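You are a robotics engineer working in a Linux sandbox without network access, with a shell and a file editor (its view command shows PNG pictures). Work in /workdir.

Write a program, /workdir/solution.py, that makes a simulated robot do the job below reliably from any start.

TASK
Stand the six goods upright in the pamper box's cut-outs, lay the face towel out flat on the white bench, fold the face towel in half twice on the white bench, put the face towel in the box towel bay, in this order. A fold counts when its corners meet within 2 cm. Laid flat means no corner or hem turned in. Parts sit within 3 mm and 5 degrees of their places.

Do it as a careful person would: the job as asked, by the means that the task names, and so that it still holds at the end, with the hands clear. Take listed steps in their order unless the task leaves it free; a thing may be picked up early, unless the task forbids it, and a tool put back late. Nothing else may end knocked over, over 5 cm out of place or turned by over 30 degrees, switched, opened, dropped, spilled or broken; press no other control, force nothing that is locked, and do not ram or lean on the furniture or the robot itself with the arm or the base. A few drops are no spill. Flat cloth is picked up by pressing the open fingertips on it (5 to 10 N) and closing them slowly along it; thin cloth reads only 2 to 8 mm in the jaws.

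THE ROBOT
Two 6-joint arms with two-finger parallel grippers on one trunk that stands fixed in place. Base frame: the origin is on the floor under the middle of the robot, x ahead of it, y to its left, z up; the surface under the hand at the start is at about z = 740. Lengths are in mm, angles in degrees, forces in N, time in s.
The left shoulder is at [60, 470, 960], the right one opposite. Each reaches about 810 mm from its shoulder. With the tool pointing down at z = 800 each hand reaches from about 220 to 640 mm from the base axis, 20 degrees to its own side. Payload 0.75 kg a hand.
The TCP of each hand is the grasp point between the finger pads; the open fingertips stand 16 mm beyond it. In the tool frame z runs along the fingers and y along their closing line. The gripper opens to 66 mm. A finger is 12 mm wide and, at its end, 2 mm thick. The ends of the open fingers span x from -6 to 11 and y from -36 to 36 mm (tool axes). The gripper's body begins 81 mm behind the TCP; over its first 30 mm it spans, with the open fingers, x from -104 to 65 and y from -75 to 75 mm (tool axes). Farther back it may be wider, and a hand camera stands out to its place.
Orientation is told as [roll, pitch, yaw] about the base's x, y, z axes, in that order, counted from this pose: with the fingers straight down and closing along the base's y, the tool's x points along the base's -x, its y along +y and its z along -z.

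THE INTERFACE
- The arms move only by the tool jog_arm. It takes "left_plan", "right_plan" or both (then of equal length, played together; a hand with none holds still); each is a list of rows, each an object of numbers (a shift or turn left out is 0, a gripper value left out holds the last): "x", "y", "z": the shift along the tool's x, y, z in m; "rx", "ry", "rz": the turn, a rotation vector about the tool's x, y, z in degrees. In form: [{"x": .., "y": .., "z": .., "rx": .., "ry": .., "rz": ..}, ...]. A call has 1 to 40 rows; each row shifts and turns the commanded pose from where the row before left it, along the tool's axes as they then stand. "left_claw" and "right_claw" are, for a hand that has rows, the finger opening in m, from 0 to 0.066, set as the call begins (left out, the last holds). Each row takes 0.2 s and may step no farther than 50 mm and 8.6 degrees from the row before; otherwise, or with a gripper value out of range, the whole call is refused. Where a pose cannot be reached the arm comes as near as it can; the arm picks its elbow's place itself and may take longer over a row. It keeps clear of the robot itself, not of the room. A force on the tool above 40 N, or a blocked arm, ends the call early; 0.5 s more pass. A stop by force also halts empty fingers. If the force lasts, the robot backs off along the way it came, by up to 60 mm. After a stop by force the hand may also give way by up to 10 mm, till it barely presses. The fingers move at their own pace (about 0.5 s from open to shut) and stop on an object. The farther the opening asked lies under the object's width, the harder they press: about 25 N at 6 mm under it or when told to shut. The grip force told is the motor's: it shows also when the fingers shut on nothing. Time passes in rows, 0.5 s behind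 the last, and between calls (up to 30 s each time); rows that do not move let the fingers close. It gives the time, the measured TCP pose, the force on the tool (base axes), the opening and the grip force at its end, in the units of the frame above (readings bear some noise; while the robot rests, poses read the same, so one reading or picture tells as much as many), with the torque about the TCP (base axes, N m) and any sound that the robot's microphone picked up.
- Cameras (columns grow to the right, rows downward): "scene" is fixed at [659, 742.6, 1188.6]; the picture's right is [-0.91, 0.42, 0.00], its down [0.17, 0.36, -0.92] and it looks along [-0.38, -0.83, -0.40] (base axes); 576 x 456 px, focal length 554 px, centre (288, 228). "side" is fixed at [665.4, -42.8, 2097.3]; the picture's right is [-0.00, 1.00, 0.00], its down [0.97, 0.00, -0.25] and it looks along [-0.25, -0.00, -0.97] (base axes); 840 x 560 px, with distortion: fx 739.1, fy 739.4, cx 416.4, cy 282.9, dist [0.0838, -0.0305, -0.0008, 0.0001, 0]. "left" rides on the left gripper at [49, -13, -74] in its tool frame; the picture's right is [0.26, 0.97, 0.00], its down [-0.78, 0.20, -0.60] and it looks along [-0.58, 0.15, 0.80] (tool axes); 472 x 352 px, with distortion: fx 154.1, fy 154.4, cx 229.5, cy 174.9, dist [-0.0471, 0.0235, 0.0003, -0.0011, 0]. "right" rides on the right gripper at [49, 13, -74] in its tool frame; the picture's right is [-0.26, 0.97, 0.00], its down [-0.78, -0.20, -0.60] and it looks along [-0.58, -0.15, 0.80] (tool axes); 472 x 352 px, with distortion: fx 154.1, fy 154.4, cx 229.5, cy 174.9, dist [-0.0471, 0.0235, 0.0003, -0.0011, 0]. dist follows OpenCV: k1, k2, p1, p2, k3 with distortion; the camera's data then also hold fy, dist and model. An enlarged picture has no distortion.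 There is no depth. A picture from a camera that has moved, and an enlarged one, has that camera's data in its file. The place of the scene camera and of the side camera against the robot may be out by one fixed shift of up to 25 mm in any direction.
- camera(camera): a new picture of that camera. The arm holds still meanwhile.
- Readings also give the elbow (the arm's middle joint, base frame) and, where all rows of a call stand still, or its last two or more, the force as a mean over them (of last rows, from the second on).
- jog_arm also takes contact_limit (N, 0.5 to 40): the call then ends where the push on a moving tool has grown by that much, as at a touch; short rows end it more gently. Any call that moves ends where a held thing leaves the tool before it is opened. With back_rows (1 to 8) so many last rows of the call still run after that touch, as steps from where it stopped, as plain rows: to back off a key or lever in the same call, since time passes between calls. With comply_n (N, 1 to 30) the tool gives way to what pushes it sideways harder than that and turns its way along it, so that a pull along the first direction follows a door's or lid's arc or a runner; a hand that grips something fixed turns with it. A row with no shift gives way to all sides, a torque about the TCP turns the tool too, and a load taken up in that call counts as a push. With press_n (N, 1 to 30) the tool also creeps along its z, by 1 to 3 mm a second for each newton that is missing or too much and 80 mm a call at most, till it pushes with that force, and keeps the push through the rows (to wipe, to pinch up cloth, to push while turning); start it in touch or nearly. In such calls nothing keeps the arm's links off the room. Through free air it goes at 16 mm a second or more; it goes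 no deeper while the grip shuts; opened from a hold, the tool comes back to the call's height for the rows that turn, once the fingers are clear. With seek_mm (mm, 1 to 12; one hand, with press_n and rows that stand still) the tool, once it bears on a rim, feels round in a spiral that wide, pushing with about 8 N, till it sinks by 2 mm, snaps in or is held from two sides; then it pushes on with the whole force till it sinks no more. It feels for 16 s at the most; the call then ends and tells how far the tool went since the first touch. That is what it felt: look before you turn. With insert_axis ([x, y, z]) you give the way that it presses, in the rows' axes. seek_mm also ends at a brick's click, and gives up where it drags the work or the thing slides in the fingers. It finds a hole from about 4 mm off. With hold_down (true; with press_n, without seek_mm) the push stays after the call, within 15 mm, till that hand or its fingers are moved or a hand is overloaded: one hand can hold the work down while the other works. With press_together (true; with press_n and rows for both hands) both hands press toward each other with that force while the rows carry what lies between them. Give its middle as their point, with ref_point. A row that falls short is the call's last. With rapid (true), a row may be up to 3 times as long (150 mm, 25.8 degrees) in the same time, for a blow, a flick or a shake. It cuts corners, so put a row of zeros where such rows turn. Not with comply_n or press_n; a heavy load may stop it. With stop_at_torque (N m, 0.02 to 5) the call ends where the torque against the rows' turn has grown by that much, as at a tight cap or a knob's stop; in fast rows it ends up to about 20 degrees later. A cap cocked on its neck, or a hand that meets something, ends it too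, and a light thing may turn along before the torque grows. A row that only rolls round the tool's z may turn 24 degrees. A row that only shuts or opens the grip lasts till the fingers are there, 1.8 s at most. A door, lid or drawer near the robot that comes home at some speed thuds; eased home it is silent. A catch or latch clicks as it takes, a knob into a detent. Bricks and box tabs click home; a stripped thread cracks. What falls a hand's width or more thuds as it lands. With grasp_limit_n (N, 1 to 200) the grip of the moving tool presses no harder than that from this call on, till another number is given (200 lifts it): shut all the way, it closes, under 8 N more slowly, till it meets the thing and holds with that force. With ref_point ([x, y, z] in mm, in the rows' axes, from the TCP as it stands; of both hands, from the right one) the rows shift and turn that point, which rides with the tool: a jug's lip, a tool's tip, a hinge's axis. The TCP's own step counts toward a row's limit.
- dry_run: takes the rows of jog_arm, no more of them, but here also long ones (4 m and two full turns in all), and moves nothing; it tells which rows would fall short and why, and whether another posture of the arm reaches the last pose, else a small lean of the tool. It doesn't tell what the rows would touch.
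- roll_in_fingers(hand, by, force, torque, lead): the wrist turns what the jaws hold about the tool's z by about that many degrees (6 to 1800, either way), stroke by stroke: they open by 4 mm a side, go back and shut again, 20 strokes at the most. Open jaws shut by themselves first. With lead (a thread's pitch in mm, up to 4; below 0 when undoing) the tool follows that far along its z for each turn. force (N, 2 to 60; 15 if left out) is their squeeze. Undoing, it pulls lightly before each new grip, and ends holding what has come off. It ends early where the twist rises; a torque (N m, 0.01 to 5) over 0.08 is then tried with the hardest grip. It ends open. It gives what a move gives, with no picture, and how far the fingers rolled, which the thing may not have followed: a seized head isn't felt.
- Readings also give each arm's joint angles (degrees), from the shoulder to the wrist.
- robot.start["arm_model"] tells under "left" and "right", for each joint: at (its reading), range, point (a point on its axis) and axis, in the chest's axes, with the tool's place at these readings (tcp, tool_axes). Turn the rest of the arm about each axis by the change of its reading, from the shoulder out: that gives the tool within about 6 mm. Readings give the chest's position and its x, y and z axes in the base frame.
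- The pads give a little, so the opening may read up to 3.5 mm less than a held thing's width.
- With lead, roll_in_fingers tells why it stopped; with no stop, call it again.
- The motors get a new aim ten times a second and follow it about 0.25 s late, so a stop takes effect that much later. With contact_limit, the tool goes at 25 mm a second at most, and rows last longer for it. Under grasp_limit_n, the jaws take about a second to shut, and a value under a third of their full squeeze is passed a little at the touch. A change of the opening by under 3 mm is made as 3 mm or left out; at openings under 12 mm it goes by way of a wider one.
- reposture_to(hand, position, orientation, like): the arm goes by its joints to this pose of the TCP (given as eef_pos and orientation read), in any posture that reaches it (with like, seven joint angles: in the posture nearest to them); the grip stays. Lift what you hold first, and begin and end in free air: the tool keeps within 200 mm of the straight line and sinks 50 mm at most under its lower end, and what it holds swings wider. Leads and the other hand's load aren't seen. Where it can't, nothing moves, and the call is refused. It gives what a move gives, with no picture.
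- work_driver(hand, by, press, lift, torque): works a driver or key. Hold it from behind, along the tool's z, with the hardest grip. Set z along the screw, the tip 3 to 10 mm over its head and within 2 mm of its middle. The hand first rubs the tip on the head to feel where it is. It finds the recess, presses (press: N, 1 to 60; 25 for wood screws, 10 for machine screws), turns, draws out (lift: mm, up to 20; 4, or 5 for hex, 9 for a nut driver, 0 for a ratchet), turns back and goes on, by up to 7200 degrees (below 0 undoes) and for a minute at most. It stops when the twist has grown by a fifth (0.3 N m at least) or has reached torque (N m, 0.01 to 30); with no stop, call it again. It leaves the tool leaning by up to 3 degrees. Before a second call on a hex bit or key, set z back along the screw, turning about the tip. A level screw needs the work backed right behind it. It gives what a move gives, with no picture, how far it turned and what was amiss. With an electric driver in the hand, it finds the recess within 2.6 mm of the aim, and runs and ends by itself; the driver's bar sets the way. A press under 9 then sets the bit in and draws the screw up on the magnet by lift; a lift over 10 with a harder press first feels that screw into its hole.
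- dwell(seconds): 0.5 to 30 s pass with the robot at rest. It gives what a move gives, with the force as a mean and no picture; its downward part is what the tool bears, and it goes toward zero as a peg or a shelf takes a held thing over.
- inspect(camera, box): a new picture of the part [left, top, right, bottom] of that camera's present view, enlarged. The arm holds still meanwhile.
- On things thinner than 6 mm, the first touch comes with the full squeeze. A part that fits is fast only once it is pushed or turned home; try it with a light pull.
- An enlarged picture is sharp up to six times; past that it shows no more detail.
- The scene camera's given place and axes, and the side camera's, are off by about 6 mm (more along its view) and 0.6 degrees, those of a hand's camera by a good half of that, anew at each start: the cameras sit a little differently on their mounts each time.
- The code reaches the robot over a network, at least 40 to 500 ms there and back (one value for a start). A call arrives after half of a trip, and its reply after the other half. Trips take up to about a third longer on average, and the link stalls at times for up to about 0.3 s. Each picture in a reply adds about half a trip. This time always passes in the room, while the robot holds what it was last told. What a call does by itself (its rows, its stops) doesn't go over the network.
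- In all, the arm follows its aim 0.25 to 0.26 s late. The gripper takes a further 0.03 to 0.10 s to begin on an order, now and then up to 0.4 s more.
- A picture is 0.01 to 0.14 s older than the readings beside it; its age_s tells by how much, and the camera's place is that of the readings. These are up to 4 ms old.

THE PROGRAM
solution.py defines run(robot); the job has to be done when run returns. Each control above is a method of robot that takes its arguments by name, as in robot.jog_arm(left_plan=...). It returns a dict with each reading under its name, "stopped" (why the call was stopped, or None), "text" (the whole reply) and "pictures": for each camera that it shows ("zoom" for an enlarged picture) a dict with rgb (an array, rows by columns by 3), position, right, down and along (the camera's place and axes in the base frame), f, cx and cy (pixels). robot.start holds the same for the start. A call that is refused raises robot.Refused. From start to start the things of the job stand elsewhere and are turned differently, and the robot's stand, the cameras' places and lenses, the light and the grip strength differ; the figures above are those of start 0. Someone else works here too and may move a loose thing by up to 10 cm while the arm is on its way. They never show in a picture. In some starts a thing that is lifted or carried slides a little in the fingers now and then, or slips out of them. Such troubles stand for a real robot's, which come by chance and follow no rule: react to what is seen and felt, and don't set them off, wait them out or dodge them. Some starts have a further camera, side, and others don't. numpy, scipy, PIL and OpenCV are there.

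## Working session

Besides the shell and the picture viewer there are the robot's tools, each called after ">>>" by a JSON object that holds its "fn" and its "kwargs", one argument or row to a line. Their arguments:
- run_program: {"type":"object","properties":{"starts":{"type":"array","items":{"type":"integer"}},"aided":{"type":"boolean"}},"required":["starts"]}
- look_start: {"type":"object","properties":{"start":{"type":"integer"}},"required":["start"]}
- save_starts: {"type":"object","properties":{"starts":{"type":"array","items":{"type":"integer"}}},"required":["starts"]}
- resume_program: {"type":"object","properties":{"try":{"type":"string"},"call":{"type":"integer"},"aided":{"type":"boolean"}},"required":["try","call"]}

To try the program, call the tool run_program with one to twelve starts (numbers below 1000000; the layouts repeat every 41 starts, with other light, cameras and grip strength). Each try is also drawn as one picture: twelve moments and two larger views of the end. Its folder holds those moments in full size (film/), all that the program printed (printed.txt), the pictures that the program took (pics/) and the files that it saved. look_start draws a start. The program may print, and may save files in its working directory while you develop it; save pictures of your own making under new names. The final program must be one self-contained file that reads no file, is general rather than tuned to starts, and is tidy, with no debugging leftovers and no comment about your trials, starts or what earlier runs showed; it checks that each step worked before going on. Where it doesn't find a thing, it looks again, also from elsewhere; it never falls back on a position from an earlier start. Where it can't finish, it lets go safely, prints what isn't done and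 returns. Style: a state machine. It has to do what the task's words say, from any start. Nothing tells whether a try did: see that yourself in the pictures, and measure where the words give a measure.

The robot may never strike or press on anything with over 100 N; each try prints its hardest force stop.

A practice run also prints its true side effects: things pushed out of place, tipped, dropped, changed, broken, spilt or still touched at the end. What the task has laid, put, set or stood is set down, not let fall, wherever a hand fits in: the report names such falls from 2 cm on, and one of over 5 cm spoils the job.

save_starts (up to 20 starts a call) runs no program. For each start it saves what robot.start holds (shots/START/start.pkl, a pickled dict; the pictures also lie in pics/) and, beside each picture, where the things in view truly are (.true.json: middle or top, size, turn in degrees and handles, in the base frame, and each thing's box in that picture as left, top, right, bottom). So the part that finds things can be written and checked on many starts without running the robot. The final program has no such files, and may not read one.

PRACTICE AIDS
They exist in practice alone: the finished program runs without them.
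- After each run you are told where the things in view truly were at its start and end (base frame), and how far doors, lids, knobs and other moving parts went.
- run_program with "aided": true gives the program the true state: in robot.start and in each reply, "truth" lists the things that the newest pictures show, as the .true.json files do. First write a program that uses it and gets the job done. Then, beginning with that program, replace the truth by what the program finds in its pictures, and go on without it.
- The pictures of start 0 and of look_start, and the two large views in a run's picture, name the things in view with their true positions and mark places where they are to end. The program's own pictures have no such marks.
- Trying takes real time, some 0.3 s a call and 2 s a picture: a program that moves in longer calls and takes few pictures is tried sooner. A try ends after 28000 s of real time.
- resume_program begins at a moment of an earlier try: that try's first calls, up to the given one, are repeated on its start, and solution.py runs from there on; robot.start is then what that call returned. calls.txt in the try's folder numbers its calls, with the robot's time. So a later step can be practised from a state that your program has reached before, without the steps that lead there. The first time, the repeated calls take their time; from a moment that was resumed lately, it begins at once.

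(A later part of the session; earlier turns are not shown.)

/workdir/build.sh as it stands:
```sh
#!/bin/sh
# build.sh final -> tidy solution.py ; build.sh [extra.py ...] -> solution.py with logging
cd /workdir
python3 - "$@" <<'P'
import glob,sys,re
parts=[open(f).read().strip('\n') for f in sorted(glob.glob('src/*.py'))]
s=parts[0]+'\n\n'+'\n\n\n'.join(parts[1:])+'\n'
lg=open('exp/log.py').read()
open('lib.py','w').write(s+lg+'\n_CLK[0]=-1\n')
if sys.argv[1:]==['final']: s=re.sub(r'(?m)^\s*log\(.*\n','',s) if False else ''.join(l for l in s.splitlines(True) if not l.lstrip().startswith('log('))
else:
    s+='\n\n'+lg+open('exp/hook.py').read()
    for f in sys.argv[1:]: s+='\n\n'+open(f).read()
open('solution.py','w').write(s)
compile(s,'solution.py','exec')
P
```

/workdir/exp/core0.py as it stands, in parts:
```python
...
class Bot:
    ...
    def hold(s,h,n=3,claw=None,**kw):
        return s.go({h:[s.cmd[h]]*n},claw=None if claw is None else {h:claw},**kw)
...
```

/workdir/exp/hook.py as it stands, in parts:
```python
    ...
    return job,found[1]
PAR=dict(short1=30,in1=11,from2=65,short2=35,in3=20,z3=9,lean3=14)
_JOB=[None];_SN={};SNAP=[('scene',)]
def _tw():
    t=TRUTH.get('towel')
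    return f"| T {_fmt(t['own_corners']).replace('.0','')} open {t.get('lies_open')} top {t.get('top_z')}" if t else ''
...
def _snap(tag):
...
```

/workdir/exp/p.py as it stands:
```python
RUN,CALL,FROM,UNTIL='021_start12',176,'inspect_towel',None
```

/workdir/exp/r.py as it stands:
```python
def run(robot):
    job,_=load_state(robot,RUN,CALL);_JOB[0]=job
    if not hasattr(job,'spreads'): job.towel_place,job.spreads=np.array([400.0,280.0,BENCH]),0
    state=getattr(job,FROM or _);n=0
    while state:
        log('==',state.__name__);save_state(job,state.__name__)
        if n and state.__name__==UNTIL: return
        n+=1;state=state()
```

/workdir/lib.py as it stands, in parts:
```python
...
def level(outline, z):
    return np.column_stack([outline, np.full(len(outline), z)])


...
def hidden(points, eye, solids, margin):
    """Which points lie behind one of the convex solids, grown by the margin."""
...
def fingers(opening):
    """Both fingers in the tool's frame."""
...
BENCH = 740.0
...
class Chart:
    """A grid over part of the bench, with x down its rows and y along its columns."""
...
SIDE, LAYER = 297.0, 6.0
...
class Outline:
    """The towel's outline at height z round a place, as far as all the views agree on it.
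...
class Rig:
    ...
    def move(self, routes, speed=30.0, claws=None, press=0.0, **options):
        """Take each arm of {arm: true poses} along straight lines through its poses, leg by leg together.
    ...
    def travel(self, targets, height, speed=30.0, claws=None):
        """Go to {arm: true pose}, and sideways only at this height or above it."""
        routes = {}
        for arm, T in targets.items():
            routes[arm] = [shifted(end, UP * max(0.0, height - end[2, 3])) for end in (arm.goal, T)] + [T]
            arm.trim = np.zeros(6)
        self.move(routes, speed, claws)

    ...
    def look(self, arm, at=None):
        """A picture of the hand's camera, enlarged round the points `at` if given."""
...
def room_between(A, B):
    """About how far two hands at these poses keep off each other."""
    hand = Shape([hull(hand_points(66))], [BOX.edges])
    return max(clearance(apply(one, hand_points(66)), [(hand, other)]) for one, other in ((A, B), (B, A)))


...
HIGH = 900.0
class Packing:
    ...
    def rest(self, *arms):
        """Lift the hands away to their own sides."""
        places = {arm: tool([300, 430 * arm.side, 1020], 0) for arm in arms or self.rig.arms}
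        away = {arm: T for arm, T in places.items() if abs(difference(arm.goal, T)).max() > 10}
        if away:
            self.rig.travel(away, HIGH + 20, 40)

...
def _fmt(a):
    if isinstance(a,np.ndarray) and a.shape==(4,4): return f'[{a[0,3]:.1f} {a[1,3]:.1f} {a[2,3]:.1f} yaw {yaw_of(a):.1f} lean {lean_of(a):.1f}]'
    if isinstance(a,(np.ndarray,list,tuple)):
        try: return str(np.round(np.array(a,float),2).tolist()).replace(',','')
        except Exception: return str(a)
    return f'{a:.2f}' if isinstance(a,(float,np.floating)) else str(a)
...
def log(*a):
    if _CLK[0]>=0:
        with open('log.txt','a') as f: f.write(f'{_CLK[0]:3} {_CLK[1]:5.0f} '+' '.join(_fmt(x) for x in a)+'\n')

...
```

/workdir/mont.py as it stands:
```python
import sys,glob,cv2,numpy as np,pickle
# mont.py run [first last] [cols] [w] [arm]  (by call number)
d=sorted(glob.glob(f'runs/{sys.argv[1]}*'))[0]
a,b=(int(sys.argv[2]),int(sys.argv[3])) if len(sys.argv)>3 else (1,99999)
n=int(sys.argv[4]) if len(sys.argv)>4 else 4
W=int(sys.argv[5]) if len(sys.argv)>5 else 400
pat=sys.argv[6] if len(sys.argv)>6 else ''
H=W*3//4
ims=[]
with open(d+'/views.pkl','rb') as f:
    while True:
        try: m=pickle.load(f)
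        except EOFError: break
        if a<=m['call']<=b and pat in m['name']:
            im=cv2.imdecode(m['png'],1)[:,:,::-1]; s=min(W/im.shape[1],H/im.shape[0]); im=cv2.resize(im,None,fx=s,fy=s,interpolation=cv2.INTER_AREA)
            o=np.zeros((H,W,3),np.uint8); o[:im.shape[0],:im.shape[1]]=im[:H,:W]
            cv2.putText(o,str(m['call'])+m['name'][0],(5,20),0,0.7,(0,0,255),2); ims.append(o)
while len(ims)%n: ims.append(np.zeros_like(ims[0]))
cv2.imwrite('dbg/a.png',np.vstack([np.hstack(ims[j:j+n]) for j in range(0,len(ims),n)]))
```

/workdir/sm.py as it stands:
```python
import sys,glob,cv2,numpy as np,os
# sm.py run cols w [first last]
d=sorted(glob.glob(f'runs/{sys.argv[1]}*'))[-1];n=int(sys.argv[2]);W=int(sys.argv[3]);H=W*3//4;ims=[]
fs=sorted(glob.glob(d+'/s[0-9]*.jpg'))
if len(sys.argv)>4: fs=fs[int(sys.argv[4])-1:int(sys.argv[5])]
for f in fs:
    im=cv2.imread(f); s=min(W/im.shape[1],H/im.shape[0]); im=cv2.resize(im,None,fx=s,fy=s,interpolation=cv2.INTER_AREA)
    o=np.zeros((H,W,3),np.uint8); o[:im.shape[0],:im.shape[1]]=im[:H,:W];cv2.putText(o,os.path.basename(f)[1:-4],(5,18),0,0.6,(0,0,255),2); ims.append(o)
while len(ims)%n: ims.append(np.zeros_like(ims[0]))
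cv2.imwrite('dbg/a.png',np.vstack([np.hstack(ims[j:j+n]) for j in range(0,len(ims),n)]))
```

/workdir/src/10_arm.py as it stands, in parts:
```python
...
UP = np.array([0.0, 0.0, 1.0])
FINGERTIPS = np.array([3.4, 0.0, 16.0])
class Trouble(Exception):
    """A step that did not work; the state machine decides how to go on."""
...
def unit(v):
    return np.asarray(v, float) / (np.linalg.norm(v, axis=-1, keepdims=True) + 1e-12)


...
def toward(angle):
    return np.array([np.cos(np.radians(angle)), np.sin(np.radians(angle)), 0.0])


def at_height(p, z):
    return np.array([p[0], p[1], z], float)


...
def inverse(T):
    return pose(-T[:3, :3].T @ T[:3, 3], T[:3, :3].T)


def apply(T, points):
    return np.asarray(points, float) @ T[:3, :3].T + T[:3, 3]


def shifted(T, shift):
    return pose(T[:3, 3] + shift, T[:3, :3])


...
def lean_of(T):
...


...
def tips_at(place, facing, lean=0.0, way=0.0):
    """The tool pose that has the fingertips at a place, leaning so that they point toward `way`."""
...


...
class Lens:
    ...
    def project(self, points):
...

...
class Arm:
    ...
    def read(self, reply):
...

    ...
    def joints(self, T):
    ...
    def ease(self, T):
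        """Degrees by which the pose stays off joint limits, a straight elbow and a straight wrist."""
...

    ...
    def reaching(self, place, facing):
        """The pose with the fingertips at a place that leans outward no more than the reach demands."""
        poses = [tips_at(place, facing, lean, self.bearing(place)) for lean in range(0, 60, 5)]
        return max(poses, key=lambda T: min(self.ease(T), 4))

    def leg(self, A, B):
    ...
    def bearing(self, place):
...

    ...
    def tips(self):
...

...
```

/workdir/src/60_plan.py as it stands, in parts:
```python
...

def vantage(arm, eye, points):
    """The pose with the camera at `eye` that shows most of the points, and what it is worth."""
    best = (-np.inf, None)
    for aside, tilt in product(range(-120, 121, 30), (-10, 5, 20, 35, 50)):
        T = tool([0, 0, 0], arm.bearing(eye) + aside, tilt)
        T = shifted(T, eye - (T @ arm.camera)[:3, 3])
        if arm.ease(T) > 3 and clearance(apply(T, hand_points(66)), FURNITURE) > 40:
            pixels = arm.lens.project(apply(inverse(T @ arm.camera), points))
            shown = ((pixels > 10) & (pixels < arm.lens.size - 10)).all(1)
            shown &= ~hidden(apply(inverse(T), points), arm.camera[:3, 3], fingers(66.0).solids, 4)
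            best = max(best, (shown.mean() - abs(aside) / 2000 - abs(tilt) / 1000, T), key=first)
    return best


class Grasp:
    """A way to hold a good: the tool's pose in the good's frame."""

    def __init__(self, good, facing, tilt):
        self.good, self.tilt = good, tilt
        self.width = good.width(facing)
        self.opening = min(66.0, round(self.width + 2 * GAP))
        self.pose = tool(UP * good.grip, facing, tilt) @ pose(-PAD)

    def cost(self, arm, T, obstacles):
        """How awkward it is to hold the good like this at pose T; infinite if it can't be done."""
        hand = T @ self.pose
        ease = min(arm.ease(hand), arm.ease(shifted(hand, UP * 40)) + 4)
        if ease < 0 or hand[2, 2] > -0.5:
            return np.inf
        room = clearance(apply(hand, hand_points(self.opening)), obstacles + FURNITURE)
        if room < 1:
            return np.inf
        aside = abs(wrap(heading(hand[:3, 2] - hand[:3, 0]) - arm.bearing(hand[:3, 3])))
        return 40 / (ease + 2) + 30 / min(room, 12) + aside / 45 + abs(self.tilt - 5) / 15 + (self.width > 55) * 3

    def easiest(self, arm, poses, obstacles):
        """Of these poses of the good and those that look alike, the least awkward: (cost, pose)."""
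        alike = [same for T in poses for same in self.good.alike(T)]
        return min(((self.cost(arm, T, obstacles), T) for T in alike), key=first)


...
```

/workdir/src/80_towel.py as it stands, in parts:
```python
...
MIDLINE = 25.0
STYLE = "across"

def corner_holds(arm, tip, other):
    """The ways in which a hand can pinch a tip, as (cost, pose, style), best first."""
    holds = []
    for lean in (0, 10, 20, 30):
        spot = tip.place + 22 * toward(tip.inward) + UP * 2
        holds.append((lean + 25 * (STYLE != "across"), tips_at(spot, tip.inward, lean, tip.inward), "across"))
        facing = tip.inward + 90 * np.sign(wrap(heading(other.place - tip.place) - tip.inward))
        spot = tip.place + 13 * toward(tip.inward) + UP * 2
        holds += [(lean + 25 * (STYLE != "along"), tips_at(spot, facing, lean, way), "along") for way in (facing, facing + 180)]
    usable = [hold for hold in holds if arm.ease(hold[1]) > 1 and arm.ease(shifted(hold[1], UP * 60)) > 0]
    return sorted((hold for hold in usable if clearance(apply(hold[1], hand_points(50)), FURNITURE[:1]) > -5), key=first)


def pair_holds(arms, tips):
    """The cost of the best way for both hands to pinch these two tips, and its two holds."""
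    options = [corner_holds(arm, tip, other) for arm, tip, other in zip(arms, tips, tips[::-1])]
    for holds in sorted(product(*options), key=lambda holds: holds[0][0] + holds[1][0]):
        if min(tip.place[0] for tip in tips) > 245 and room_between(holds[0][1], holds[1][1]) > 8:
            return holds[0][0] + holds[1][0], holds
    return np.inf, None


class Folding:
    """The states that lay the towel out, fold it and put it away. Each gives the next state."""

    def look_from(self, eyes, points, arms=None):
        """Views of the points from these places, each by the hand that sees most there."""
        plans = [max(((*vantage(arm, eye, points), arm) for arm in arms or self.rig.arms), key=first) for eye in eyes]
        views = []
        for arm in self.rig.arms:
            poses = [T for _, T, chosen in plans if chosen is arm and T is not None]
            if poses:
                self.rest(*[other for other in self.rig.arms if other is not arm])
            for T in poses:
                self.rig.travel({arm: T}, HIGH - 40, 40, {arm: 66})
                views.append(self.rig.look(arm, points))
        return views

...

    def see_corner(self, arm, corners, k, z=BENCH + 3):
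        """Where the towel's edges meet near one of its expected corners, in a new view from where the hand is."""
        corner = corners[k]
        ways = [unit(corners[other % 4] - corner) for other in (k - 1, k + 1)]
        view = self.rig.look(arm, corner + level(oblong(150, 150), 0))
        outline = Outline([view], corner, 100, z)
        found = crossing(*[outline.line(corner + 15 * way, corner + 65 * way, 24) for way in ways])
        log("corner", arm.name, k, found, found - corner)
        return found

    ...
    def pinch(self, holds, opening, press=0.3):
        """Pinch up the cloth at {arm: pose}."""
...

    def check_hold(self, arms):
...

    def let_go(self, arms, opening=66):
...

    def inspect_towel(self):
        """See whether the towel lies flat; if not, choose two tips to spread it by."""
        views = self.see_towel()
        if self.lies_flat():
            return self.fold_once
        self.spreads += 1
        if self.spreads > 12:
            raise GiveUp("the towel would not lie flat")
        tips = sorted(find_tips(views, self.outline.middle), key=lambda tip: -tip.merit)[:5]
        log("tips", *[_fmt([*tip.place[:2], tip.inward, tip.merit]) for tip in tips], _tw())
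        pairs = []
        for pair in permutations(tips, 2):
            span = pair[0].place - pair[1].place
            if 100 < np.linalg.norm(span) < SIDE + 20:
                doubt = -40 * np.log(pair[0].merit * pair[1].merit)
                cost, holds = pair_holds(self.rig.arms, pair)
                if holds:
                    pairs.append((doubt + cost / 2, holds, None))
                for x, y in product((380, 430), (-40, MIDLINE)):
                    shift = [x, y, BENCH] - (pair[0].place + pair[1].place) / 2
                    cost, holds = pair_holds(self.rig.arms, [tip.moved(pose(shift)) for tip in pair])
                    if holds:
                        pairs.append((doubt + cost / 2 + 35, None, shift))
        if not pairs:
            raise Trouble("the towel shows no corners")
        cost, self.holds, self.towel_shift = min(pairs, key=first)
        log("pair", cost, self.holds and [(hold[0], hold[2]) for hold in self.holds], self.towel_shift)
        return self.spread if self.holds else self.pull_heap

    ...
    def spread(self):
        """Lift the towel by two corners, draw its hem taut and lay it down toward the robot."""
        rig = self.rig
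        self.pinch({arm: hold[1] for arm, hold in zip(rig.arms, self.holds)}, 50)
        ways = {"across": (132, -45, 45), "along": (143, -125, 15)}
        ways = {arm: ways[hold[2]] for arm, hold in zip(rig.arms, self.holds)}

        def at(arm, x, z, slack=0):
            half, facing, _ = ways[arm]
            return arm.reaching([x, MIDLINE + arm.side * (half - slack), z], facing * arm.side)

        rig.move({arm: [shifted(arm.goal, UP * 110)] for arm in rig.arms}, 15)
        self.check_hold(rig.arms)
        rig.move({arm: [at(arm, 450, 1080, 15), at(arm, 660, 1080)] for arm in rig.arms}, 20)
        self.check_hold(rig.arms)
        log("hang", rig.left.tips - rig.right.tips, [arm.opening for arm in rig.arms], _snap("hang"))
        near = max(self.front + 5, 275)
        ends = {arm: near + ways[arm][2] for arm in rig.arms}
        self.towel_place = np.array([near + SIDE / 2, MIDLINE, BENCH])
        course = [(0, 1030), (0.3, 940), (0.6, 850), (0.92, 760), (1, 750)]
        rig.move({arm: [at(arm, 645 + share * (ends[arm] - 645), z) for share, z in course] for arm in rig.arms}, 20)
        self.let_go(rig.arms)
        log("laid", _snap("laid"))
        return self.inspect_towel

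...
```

View /workdir/dbg/a.png

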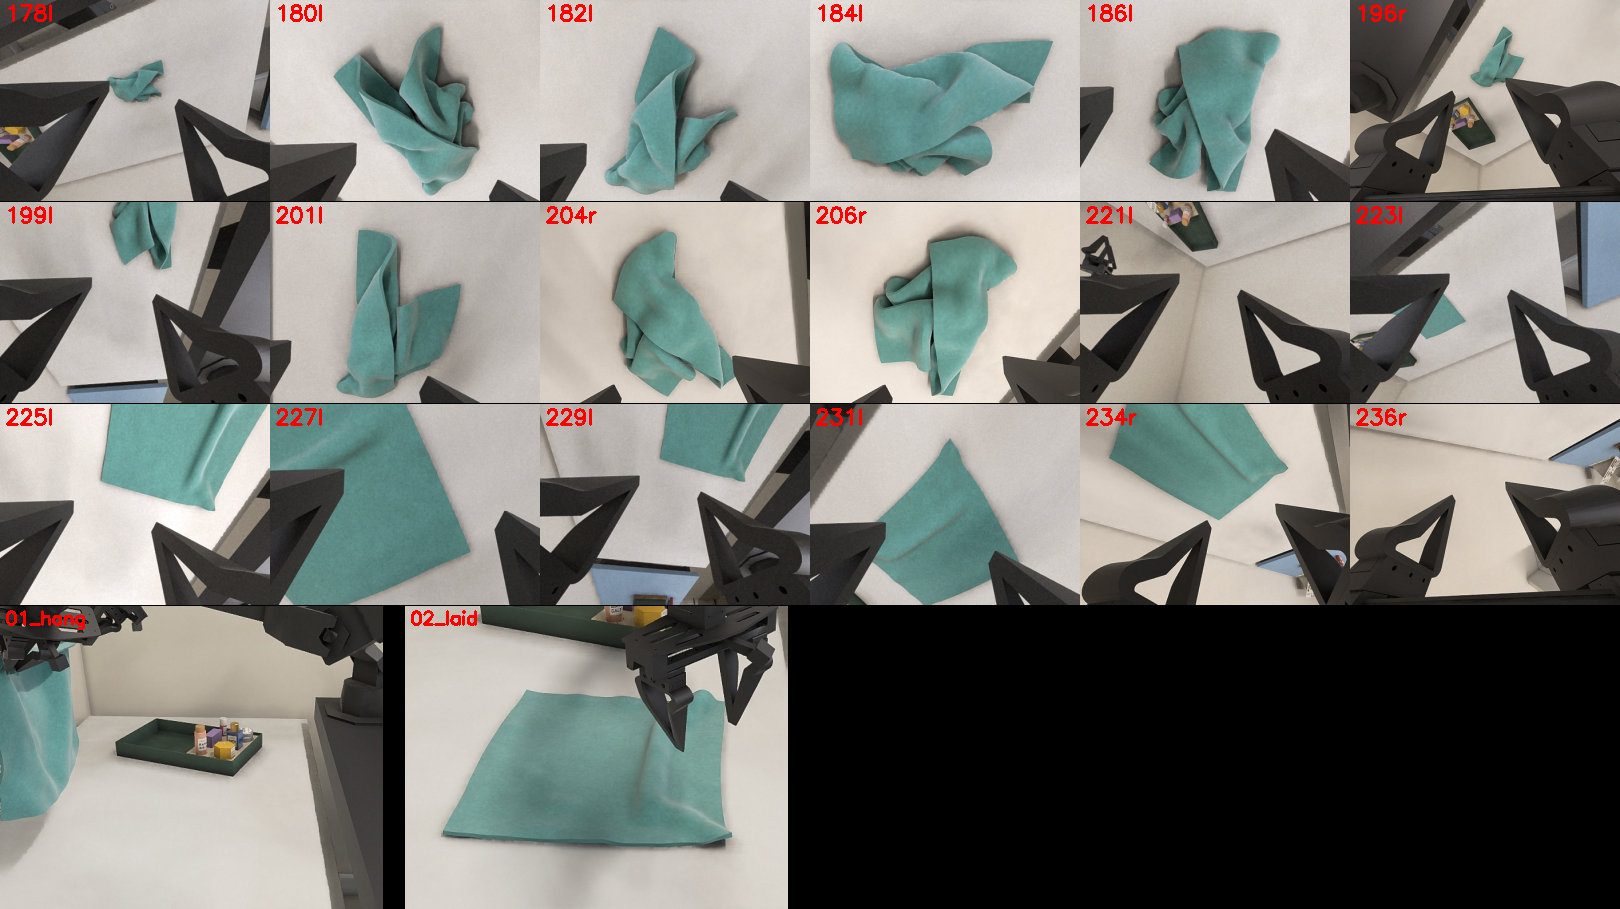

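```bash
cd /workdir && python3 - <<'P'
import re
s=open('src/60_plan.py').read()
a=s.index('def vantage(');b=s.index('class Grasp:')
s=s[:a]+'''def vantages(arms, points, count, height):
    """So many (arm, pose)s that between them show all the points steeply and from different sides."""
    options, middle = [], points.mean(0)
    for arm, x, y, aside in product(arms, (-140, -50, 40, 130), range(-200, 201, 80), range(-135, 136, 45)):
        place = at_height(middle + [x, y, 0], height)
        T = arm.reaching(place, arm.bearing(place) + aside)
        if place[0] > 260 and arm.ease(T) > 3:
            eye = T @ arm.camera
            pixels = arm.lens.project(apply(inverse(eye), points))
            shown = ((pixels > 10) & (pixels < arm.lens.size - 10)).all(1)
            shown &= ~hidden(apply(inverse(T), points), arm.camera[:3, 3], fingers(66.0).solids, 4)
            steep = np.clip((unit(eye[:3, 3] - points)[:, 2] - 0.55) / 0.3, 0, 1)
            options.append((shown * steep * (1 - abs(aside) / 1500), arm, T, eye[:3, 3]))
    need, chosen = np.ones(len(points)), []
    for _ in range(count):
        worth, *choice = max(options, key=lambda option: need @ option[0])
        options = [option for option in options if np.linalg.norm(option[3] - choice[2]) > 100] or options
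        need *= 1 - 0.8 * worth
        chosen.append(choice[:2])
    return chosen


'''+s[b:]
open('src/60_plan.py','w').write(s)
s=open('src/10_arm.py').read()
s=s.replace('''        poses = [tips_at(place, facing, lean, self.bearing(place)) for lean in range(0, 60, 5)]
        return max(poses, key=lambda T: min(self.ease(T), 4))
''','''        tried = []
        for lean in range(0, 60, 5):
            T = tips_at(place, facing, lean, self.bearing(place))
            tried.append((self.ease(T), T))
            if tried[-1][0] > 4:
                break
        return max(tried, key=first)[1]
''')
open('src/10_arm.py','w').write(s)
s=open('src/80_towel.py').read()
a=s.index('    def look_from(');b=s.index('    def see_corner(')
s=s[:a]+'''    def views_of(self, points, count, height):
        """Look at the points from so many places, with one hand after the other."""
        plans, views = vantages(self.rig.arms, points, count, height), []
        for arm in sorted(self.rig.arms, key=lambda arm: arm.side * arm.goal[1, 3]):
            for T in sorted((T for chosen, T in plans if chosen is arm), key=lambda T: arm.joints(T)[5]):
                self.rest(*[other for other in self.rig.arms if other is not arm])
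                self.rig.travel({arm: T}, HIGH - 40, 40, {arm: 66})
                views.append(self.rig.look(arm, points))
        return views

    def see_towel(self, count):
        """Find the towel, first where it was last; keeps its outline and gives so many close views of it."""
        for place in [self.towel_place, *([x, y, BENCH] for y in (400, 100, -200) for x in (380, 600))]:
            place = np.array(place, float)
            wide = level(Chart(place[:2] - 200, place[:2] + 201, 50).spots.reshape(-1, 2), BENCH)
            try:
                rough = Outline(self.views_of(wide, 1, 1040), place, 420)
            except Trouble:
                continue
            if rough.area > 5000:
                break
        else:
            raise Trouble("the towel is not to be seen")
        views = []
        for more in (count, 2, 2):
            rim = rough.points[::20]
            views += self.views_of(np.vstack([rim + 25 * unit(rim - rough.middle), (rim + rough.middle)[::3] / 2]), more, 960)
            rough = self.outline = Outline(views, rough.middle, 280)
            self.towel_place = rough.middle
            log("towel", rough.middle, rough.area / SIDE ** 2, rough.sure.mean(), len(views))
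            if rough.sure.mean() > 0.97:
                return views
        raise Trouble("the towel's outline is not to be seen all round")

'''+s[b:]
s=s.replace('views = self.see_towel()','views = self.see_towel(4)').replace('        self.see_towel()\n','        self.see_towel(2)\n')
s=s.replace('STYLE = "across"','STYLE = "along"')
open('src/80_towel.py','w').write(s)
P
cat > v.sh <<'P'
#!/bin/sh
# v.sh RUN first last : hand views + snaps
cd /workdir; python3 mont.py $1 $2 $3 ${4:-8} $((1600/${4:-8})); cp dbg/a.png dbg/b.png; python3 sm.py $1 4 400 2>/dev/null; python3 -c "
import cv2,numpy as np
a=cv2.imread('dbg/a.png');b=cv2.imread('dbg/b.png');w=min(a.shape[1],b.shape[1]);cv2.imwrite('dbg/a.png',np.vstack([b[:,:w],a[:,:w]]))"
P
chmod +x v.sh; echo "RUN,CALL,FROM,UNTIL='041_start12',193,None,None" > exp/p.py; ./build.sh exp/r.py exp/p.py
```

```text
(no output)
```

>>> {"fn": "resume_program", "kwargs": {
  "try": "041_start12",
  "call": 193,
  "aided": true
}}

```text
start 12: the program crashed; ended at 439 s after 48 calls; force stops 0; side effects: face towel is still touched; picture: runs/042_start12/film.png
truly, at the start (base frame, mm): pamper box middle [587.0, -73.0, 760.0], turned 71.0 degrees; lip balm middle [577.0, -432.0, 773.0], turned -151.0 degrees; guest soap middle [245.0, -323.0, 764.0], turned 73.0 degrees; salts tube middle [307.0, -195.0, 784.0], turned -129.0 degrees; butter tin middle [539.0, -340.0, 761.0], turned 76.0 degrees; bath oil bottle middle [611.0, -296.0, 781.0], turned 73.0 degrees; beeswax candle middle [460.0, -342.0, 764.0], turned -115.0 degrees; face towel middle [426.0, 229.0, 762.0], its own corners [[502.0, 314.0, 749.0], [434.0, 190.0, 743.0], [476.0, 159.0, 743.0], [368.0, 350.0, 743.0]], 24% lying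 open; white bench top [540.0, 10.0, 740.0], turned -90.0 degrees; box towel bay top [648.0, -94.0, 744.0], turned 71.0 degrees
truly, at the end (base frame, mm): pamper box middle [515.0, -411.0, 760.0], turned 71.0 degrees; lip balm middle [431.0, -453.0, 787.0], turned -118.0 degrees; guest soap middle [452.0, -392.0, 778.0], turned 71.0 degrees; salts tube middle [475.0, -329.0, 798.0], turned -142.0 degrees; butter tin middle [375.0, -427.0, 775.0], turned 95.0 degrees; bath oil bottle middle [395.0, -369.0, 795.0], turned 160.0 degrees; beeswax candle middle [415.0, -311.0, 778.0], turned -109.0 degrees; face towel middle [374.0, 43.0, 771.0], its own corners [[305.0, 169.0, 894.0], [504.0, 79.0, 743.0], [325.0, -138.0, 754.0], [445.0, 69.0, 743.0]], 42% lying open; white bench top [540.0, 10.0, 740.0], turned -90.0 degrees; box towel bay top [576.0, -433.0, 744.0], turned 71.0 degrees
Traceback (most recent call last):
  File "solution.py", line 1916, in run
    n+=1;state=state()
               ~~~~~^^
  File "solution.py", line 1637, in spread
    rig.move({arm: [at(arm, 450, 1080, 15), at(arm, 660, 1080)] for arm in rig.arms}, 20)
    ~~~~~~~~^^^^^^^^^^^^^^^^^^^^^^^^^^^^^^^^^^^^^^^^^^^^^^^^^^^^^^^^^^^^^^^^^^^^^^^^^^^^^
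  File "solution.py", line 922, in move
    self.play(paths, claws, **options)
    ~~~~~~~~~^^^^^^^^^^^^^^^^^^^^^^^^^
  File "solution.py", line 908, in play
    raise Stopped(reply["stopped"])
<run_path>.Stopped: stopped in row 8 (right hand): the held thing left the tool; the commanded pose is now the measured one
```

```bash
cd /workdir && cat runs/042_start12/log.txt | cut -c1-260; ./v.sh 042 194 260 6
```

```text
193   297 == inspect_towel
204   323 towel [390.34 -56.57 740.0] 0.28 1.00 4
204   323 flat? [290.37 126.9 47.79 247.2] [10.22 38.92 0.81 49.84] 0.28 [[355.61 -183.6] [469.38 -127.4] [467.96 -79.63] [299.51 101.29]] | T [[450 37 743] [407 -109 743] [433 -142 746] [308 49 743]] open 0.3 top 792.0
204   323 tips [449.53 41.01 -105.84 0.83] [307.65 51.6 -32.22 0.77] [434.9 -140.19 168.82 0.49] [350.51 64.52 -116.74 0.4] [327.06 -168.23 15.88 0.38] | T [[450 37 743] [407 -109 743] [433 -142 746] [308 49 743]] open 0.3 top 792.0
204   323 pair 40.96 [(0, 'along'), (10, 'along')] None
204   323 == spread
207   335 down ('left', '[-1.05 0.76 0.93]', '[-10.5 13.1 10.4]') ('right', '[0.22 -0.15 5.35]', '[-7.4 -6.9 17.6]')
208   337 pinched [[3.7 23.7] [4.0 23.7]] | T [[445 20 743] [422 -108 742] [419 -139 753] [302 41 744]] open 0.3 top 789.0
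212   346 hang [0.38 285.83 1.9] [2.2 3.4] | T [[661 161 1080] [659 17 863] [654 -129 1083] [602 10 851]] open 0.28 top 1088.0
216   356 laid | T [[292 178 754] [500 8 743] [266 -132 756] [463 4 743]] open 0.4 top 793.0
216   356 == inspect_towel
230   403 towel [378.75 24.44 740.0] 0.36 0.94 4
235   421 towel [376.63 20.07 740.0] 0.36 1.00 6
235   421 tips [499.53 11.19 -178.92 0.77] [286.71 187.08 -71.41 0.49] [401.64 149.44 -130.94 0.3] [278.49 172.48 -7.32 0.17] [260.61 -132.85 29.11 0.14] | T [[292 178 754] [500 8 743] [266 -132 756] [463 4 743]] open 0.4 top 793.0
235   421 pair 54.30 [(0, 'along'), (30, 'along')] None
235   421 == spread
238   428 down ('left', '[-0.4 -0.71 2.29]', '[-4.3 5.9 16.5]') ('right', '[3.55 1.81 4.23]', '[-9.4 -9.7 9.2]')
239   434 pinched [[7.4 5.5] [3.7 23.5]] | T [[288 165 748] [495 18 743] [279 -134 754] [477 9 741]] open 0.41 top 787.0
241   439 STOPPED stopped in row 8 (right hand): the held thing left the tool; the commanded pose is now the measured one
```

View /workdir/dbg/a.png

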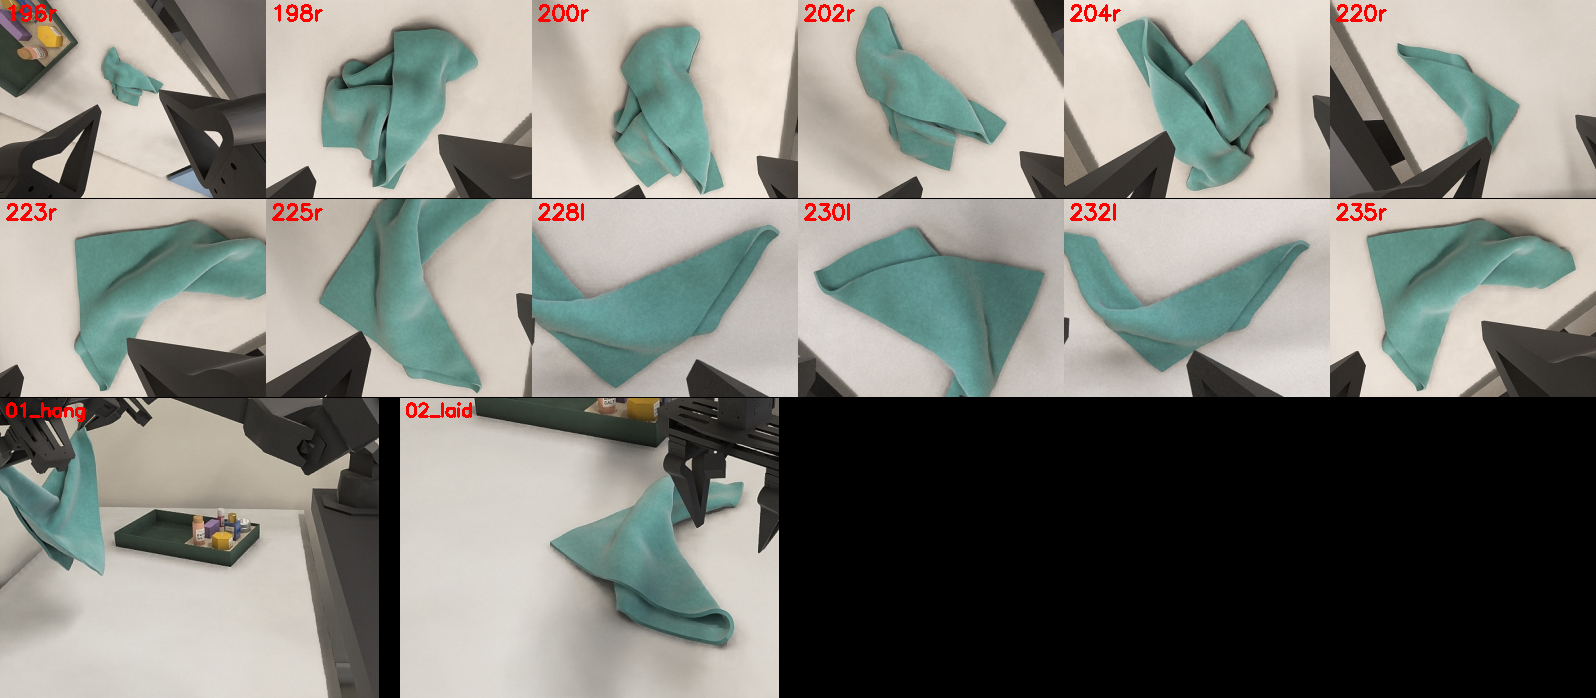

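```bash
cd /workdir && python3 - <<'P'
s=open('src/80_towel.py').read()
s=s.replace('holds.append((lean + 25','holds.append((lean ** 2 / 15 + 25').replace('holds += [(lean + 25','holds += [(lean ** 2 / 15 + 25')
s=s.replace('''                doubt = -40 * np.log(pair[0].merit * pair[1].merit)
''','''                doubt = -sum(50 * np.log(tip.merit) + np.linalg.norm(tip.place - self.outline.middle) for tip in pair)
''')
open('src/80_towel.py','w').write(s)
P
echo "RUN,CALL,FROM,UNTIL='041_start12',193,None,None" > exp/p.py; ./build.sh exp/r.py exp/p.py
```

```text
(no output)
```

>>> {"fn": "resume_program", "kwargs": {
  "try": "041_start12",
  "call": 193,
  "aided": true
}}

```text
start 12: the program crashed; ended at 342 s after 16 calls; force stops 0; side effects: face towel is still touched; picture: runs/043_start12/film.png
truly, at the start (base frame, mm): pamper box middle [587.0, -73.0, 760.0], turned 71.0 degrees; lip balm middle [577.0, -432.0, 773.0], turned -151.0 degrees; guest soap middle [245.0, -323.0, 764.0], turned 73.0 degrees; salts tube middle [307.0, -195.0, 784.0], turned -129.0 degrees; butter tin middle [539.0, -340.0, 761.0], turned 76.0 degrees; bath oil bottle middle [611.0, -296.0, 781.0], turned 73.0 degrees; beeswax candle middle [460.0, -342.0, 764.0], turned -115.0 degrees; face towel middle [426.0, 229.0, 762.0], its own corners [[502.0, 314.0, 749.0], [434.0, 190.0, 743.0], [476.0, 159.0, 743.0], [368.0, 350.0, 743.0]], 24% lying open; white bench top [540.0, 10.0, 740.0], turned -90.0 degrees; box towel bay top [648.0, -94.0, 744.0], turned 71.0 degrees
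truly, at the end (base frame, mm): pamper box middle [515.0, -411.0, 760.0], turned 71.0 degrees; lip balm middle [431.0, -453.0, 787.0], turned -118.0 degrees; guest soap middle [452.0, -392.0, 778.0], turned 71.0 degrees; salts tube middle [475.0, -329.0, 798.0], turned -142.0 degrees; butter tin middle [375.0, -427.0, 775.0], turned 95.0 degrees; bath oil bottle middle [395.0, -369.0, 795.0], turned 160.0 degrees; beeswax candle middle [415.0, -311.0, 778.0], turned -109.0 degrees; face towel middle [378.0, -69.0, 755.0], its own corners [[453.0, 34.0, 743.0], [401.0, -113.0, 743.0], [413.0, -152.0, 751.0], [293.0, 55.0, 743.0]], 31% lying open; white bench top [540.0, 10.0, 740.0], turned -90.0 degrees; box towel bay top [576.0, -433.0, 744.0], turned 71.0 degrees
Traceback (most recent call last):
  File "solution.py", line 1916, in run
    n+=1;state=state()
               ~~~~~^^
  File "solution.py", line 1627, in spread
    self.pinch({arm: hold[1] for arm, hold in zip(rig.arms, self.holds)}, 50)
    ~~~~~~~~~~^^^^^^^^^^^^^^^^^^^^^^^^^^^^^^^^^^^^^^^^^^^^^^^^^^^^^^^^^^^^^^^
  File "solution.py", line 1559, in pinch
    self.check_hold(holds)
    ~~~~~~~~~~~~~~~^^^^^^^
  File "solution.py", line 1563, in check_hold
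    raise Trouble("the fingers have no hold of the towel")
<run_path>.Trouble: the fingers have no hold of the towel
```

```bash
cd /workdir && cat runs/043_start12/log.txt | cut -c1-240; ./v.sh 043 205 400 8
```

```text
193   297 == inspect_towel
204   323 towel [390.4 -56.65 740.0] 0.28 1.00 4
204   323 flat? [292.66 132.49 37.9 255.92] [10.91 37.19 6.26 51.69] 0.28 [[355.32 -184.27] [473.55 -124.47] [471.22 -86.64] [299.37 102.99]] | T [[450 37 743] [407 -109 743] [433 -142 746] [308 49 743]] open 0.3 top 792.0
204   323 tips [307.13 51.49 -32.05 0.83] [449.77 40.55 -105.88 0.78] [434.51 -140.88 168.71 0.53] [350.51 64.7 -116.65 0.39] [327.12 -168.27 17.65 0.38] | T [[450 37 743] [407 -109 743] [433 -142 746] [308 49 743]] open 0.3 top 792.0
204   323 pair -203.53 [(0.0, 'along'), (6.666666666666667, 'along')] None
204   323 == spread
208   336 down ('left', '[0.61 -1.62 4.5]', '[-1.7 2.2 13.5]') ('right', '[2.17 2.08 3.68]', '[-1.9 -1.5 14.7]')
209   342 pinched [[0.0 13.8] [8.7 10.2]] | T [[453 34 743] [401 -113 743] [413 -152 751] [293 55 743]] open 0.31 top 782.0Traceback (most recent call last):
  File "/workdir/mont.py", line 19, in <module>
    cv2.imwrite('dbg/a.png',np.vstack([np.hstack(ims[j:j+n]) for j in range(0,len(ims),n)]))
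                            ~~~~~~~~~^^^^^^^^^^^^^^^^^^^^^^^^^^^^^^^^^^^^^^^^^^^^^^^^^^^^^^
    return _nx.concatenate(arrs, 0, dtype=dtype, casting=casting)
           ~~~~~~~~~~~~~~~^^^^^^^^^^^^^^^^^^^^^^^^^^^^^^^^^^^^^^^
ValueError: need at least one array to concatenate
```

View /workdir/dbg/a.png

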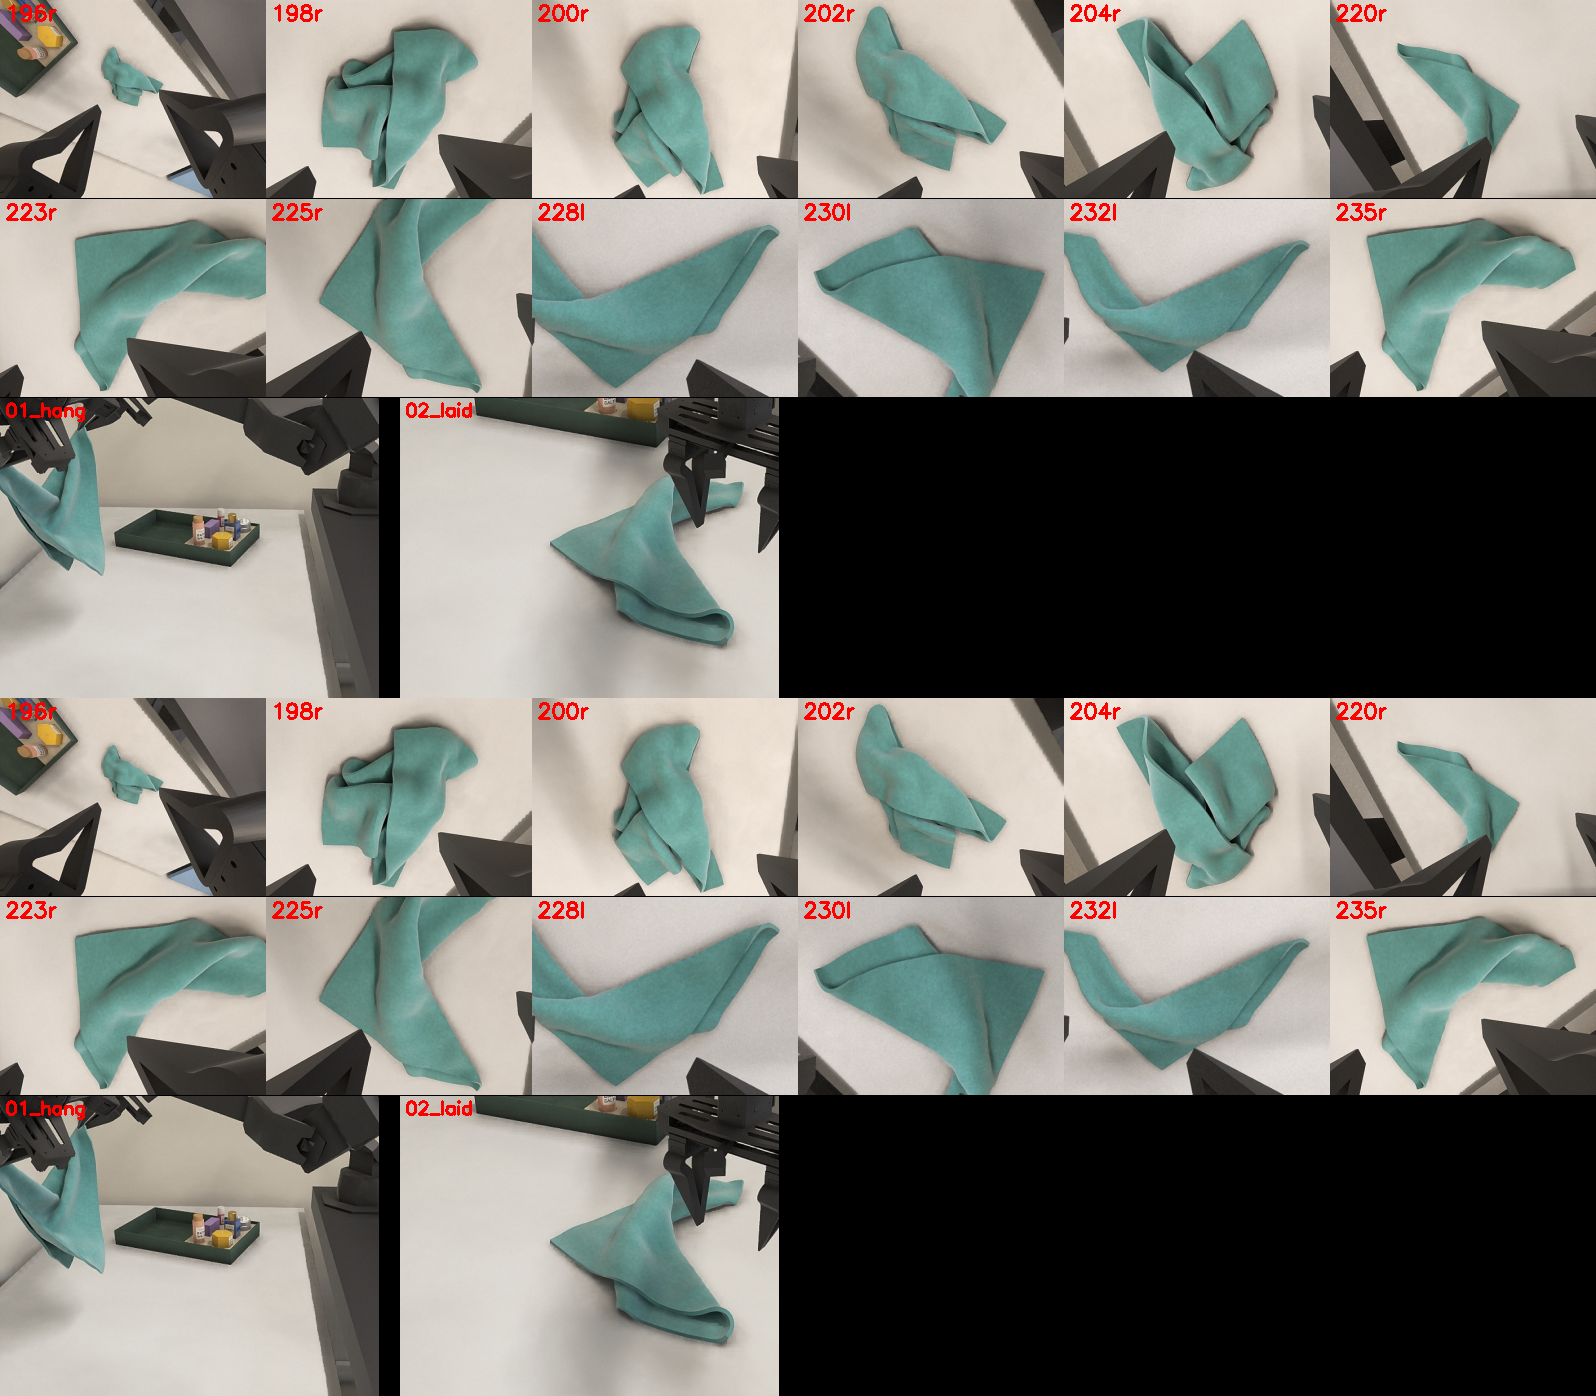

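```bash
cd /workdir && python3 - <<'P'
s=open('src/80_towel.py').read()
a=s.index('STYLE =');b=s.index('class Folding:')
s=s[:a]+'''

def pair_holds(arms, tips):
    """The cost and the {arm: pose} of the best way for both hands to pinch across these two tips."""
    options = []
    for arm, tip in zip(arms, tips):
        spot = tip.place + PAR["in0"] * toward(tip.inward) + UP * 2
        holds = [(lean ** 2 / 15, tips_at(spot, tip.inward, lean, tip.inward)) for lean in (-20, -10, 0, 10, 20, 30)]
        options.append([(cost, T) for cost, T in holds if spot[0] > 255 and arm.ease(T) > 1 and arm.ease(shifted(T, UP * 60)) > 0])
    for (one, A), (other, B) in sorted(product(*options), key=lambda holds: holds[0][0] + holds[1][0]):
        if room_between(A, B) > 8:
            return one + other, dict(zip(arms, (A, B)))
    return np.inf, None


'''+s[b:]
s=s.replace('''self.holds and [(hold[0], hold[2]) for hold in self.holds], ''','''self.holds and [_fmt([*apply(T, FINGERTIPS)[:2], 180 - lean_of(T)]) for T in self.holds.values()], ''')
a=s.index('        self.pinch({arm: hold[1]');b=s.index('        self.let_go(rig.arms)\n        log("laid"')
s=s[:a]+'''        self.pinch(self.holds, 50)

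        def at(arm, x, z, half=PAR["half"]):
            return arm.reaching([x, MIDLINE + arm.side * half, z], -45 * arm.side)

        rig.move({arm: [shifted(arm.goal, UP * 110)] for arm in rig.arms}, 15)
        self.check_hold(rig.arms)
        rig.move({arm: [at(arm, 450, 1080, 120), at(arm, 680, 1050)] for arm in rig.arms}, 20)
        self.check_hold(rig.arms)
        log("hang", rig.left.tips - rig.right.tips, [arm.opening for arm in rig.arms], _tw())
        end = max(self.front + 35, 305)
        self.towel_place = np.array([end + 120, MIDLINE, BENCH])
        course = [(0, 985), (0.25, 915), (0.55, 835), (0.85, 765), (1, 752)]
        rig.move({arm: [at(arm, 665 + share * (end - 665), z) for share, z in course] for arm in rig.arms}, 20)
        log("lying", rig.left.tips, rig.right.tips, _snap("laid"))
'''+s[b:]
open('src/80_towel.py','w').write(s)
s=open('exp/hook.py').read()
s=s.replace('PAR=dict(','PAR=dict(in0=20,half=132,')
open('exp/hook.py','w').write(s)
P
cat > v.sh <<'P'
#!/bin/sh
# v.sh RUN first last : hand views + snaps
cd /workdir; rm -f dbg/a.png dbg/b.png; python3 mont.py $1 $2 $3 ${4:-8} $((1600/${4:-8})) 2>/dev/null && mv dbg/a.png dbg/b.png; python3 sm.py $1 4 400 2>/dev/null; python3 -c "
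import cv2,numpy as np,os
i=[cv2.imread(f) for f in('dbg/b.png','dbg/a.png') if os.path.exists(f)];w=min(x.shape[1] for x in i);cv2.imwrite('dbg/a.png',np.vstack([x[:,:w] for x in i]))"
P
echo "RUN,CALL,FROM,UNTIL='041_start12',193,None,None" > exp/p.py; ./build.sh exp/r.py exp/p.py
```

```text
(no output)
```

>>> {"fn": "resume_program", "kwargs": {
  "try": "041_start12",
  "call": 193,
  "aided": true
}}

```text
start 12: the program crashed; ended at 329 s after 12 calls; force stops 0; side effects: none; picture: runs/044_start12/film.png
truly, at the start (base frame, mm): pamper box middle [587.0, -73.0, 760.0], turned 71.0 degrees; lip balm middle [577.0, -432.0, 773.0], turned -151.0 degrees; guest soap middle [245.0, -323.0, 764.0], turned 73.0 degrees; salts tube middle [307.0, -195.0, 784.0], turned -129.0 degrees; butter tin middle [539.0, -340.0, 761.0], turned 76.0 degrees; bath oil bottle middle [611.0, -296.0, 781.0], turned 73.0 degrees; beeswax candle middle [460.0, -342.0, 764.0], turned -115.0 degrees; face towel middle [426.0, 229.0, 762.0], its own corners [[502.0, 314.0, 749.0], [434.0, 190.0, 743.0], [476.0, 159.0, 743.0], [368.0, 350.0, 743.0]], 24% lying open; white bench top [540.0, 10.0, 740.0], turned -90.0 degrees; box towel bay top [648.0, -94.0, 744.0], turned 71.0 degrees
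truly, at the end (base frame, mm): pamper box middle [515.0, -411.0, 760.0], turned 71.0 degrees; lip balm middle [431.0, -453.0, 787.0], turned -118.0 degrees; guest soap middle [452.0, -392.0, 778.0], turned 71.0 degrees; salts tube middle [475.0, -329.0, 798.0], turned -142.0 degrees; butter tin middle [375.0, -427.0, 775.0], turned 95.0 degrees; bath oil bottle middle [395.0, -369.0, 795.0], turned 160.0 degrees; beeswax candle middle [415.0, -311.0, 778.0], turned -109.0 degrees; face towel middle [388.0, -69.0, 759.0], its own corners [[450.0, 37.0, 743.0], [407.0, -109.0, 743.0], [433.0, -142.0, 746.0], [308.0, 49.0, 743.0]], 30% lying open; white bench top [540.0, 10.0, 740.0], turned -90.0 degrees; box towel bay top [576.0, -433.0, 744.0], turned 71.0 degrees
Traceback (most recent call last):
  File "solution.py", line 1903, in run
    n+=1;state=state()
               ~~~~~^^
  File "solution.py", line 1617, in spread
    self.pinch(self.holds, 50)
    ~~~~~~~~~~^^^^^^^^^^^^^^^^
  File "solution.py", line 1546, in pinch
    self.lower(holds, opening, press)
    ~~~~~~~~~~^^^^^^^^^^^^^^^^^^^^^^^
  File "solution.py", line 1537, in lower
    rig.travel({arm: shifted(T, UP * 50) for arm, T in holds.items()}, BENCH + 110, claws=dict.fromkeys(holds, opening))
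    ~~~~~~~~~~^^^^^^^^^^^^^^^^^^^^^^^^^^^^^^^^^^^^^^^^^^^^^^^^^^^^^^^^^^^^^^^^^^^^^^^^^^^^^^^^^^^^^^^^^^^^^^^^^^^^^^^^^^
  File "solution.py", line 930, in travel
    self.move(routes, speed, claws)
    ~~~~~~~~~^^^^^^^^^^^^^^^^^^^^^^
  File "solution.py", line 922, in move
    self.play(paths, claws, **options)
    ~~~~~~~~~^^^^^^^^^^^^^^^^^^^^^^^^^
  File "solution.py", line 908, in play
    raise Stopped(reply["stopped"])
<run_path>.Stopped: stopped in row 24 (right hand): the arm was blocked (hand on the other arm); the commanded pose is now the measured one
```

```bash
cd /workdir && cat runs/044_start12/log.txt | cut -c1-240; ./v.sh 044 205 400 8
```

```text
193   297 == inspect_towel
204   323 towel [390.48 -56.6 740.0] 0.28 1.00 4
204   323 flat? [293.64 132.29 35.46 259.31] [10.44 37.5 7.88 53.06] 0.28 [[355.49 -183.83] [473.82 -124.7] [471.59 -89.31] [299.16 104.36]] | T [[450 37 743] [407 -109 743] [433 -142 746] [308 49 743]] open 0.3 top 792.0
204   323 tips [449.59 39.81 -105.95 0.79] [307.53 52.19 -32.11 0.78] [434.92 -140.66 169.08 0.51] [326.14 -167.57 17.59 0.42] [350.54 64.66 -116.54 0.39] | T [[450 37 743] [407 -109 743] [433 -142 746] [308 49 743]] open 0.3 top 792.0
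204   323 pair -208.86 ['[444.1 20.58 10.0]', '[324.47 41.56 20.0]'] None
204   323 == spread
205   329 STOPPED stopped in row 24 (right hand): the arm was blocked (hand on the other arm); the commanded pose is now the measured oneTraceback (most recent call last):
  File "<string>", line 3, in <module>
    i=[cv2.imread(f) for f in('dbg/b.png','dbg/a.png') if os.path.exists(f)];w=min(x.shape[1] for x in i);cv2.imwrite('dbg/a.png',np.vstack([x[:,:w] for x in i]))
                                                                               ~~~^^^^^^^^^^^^^^^^^^^^^^^
ValueError: min() iterable argument is empty
```

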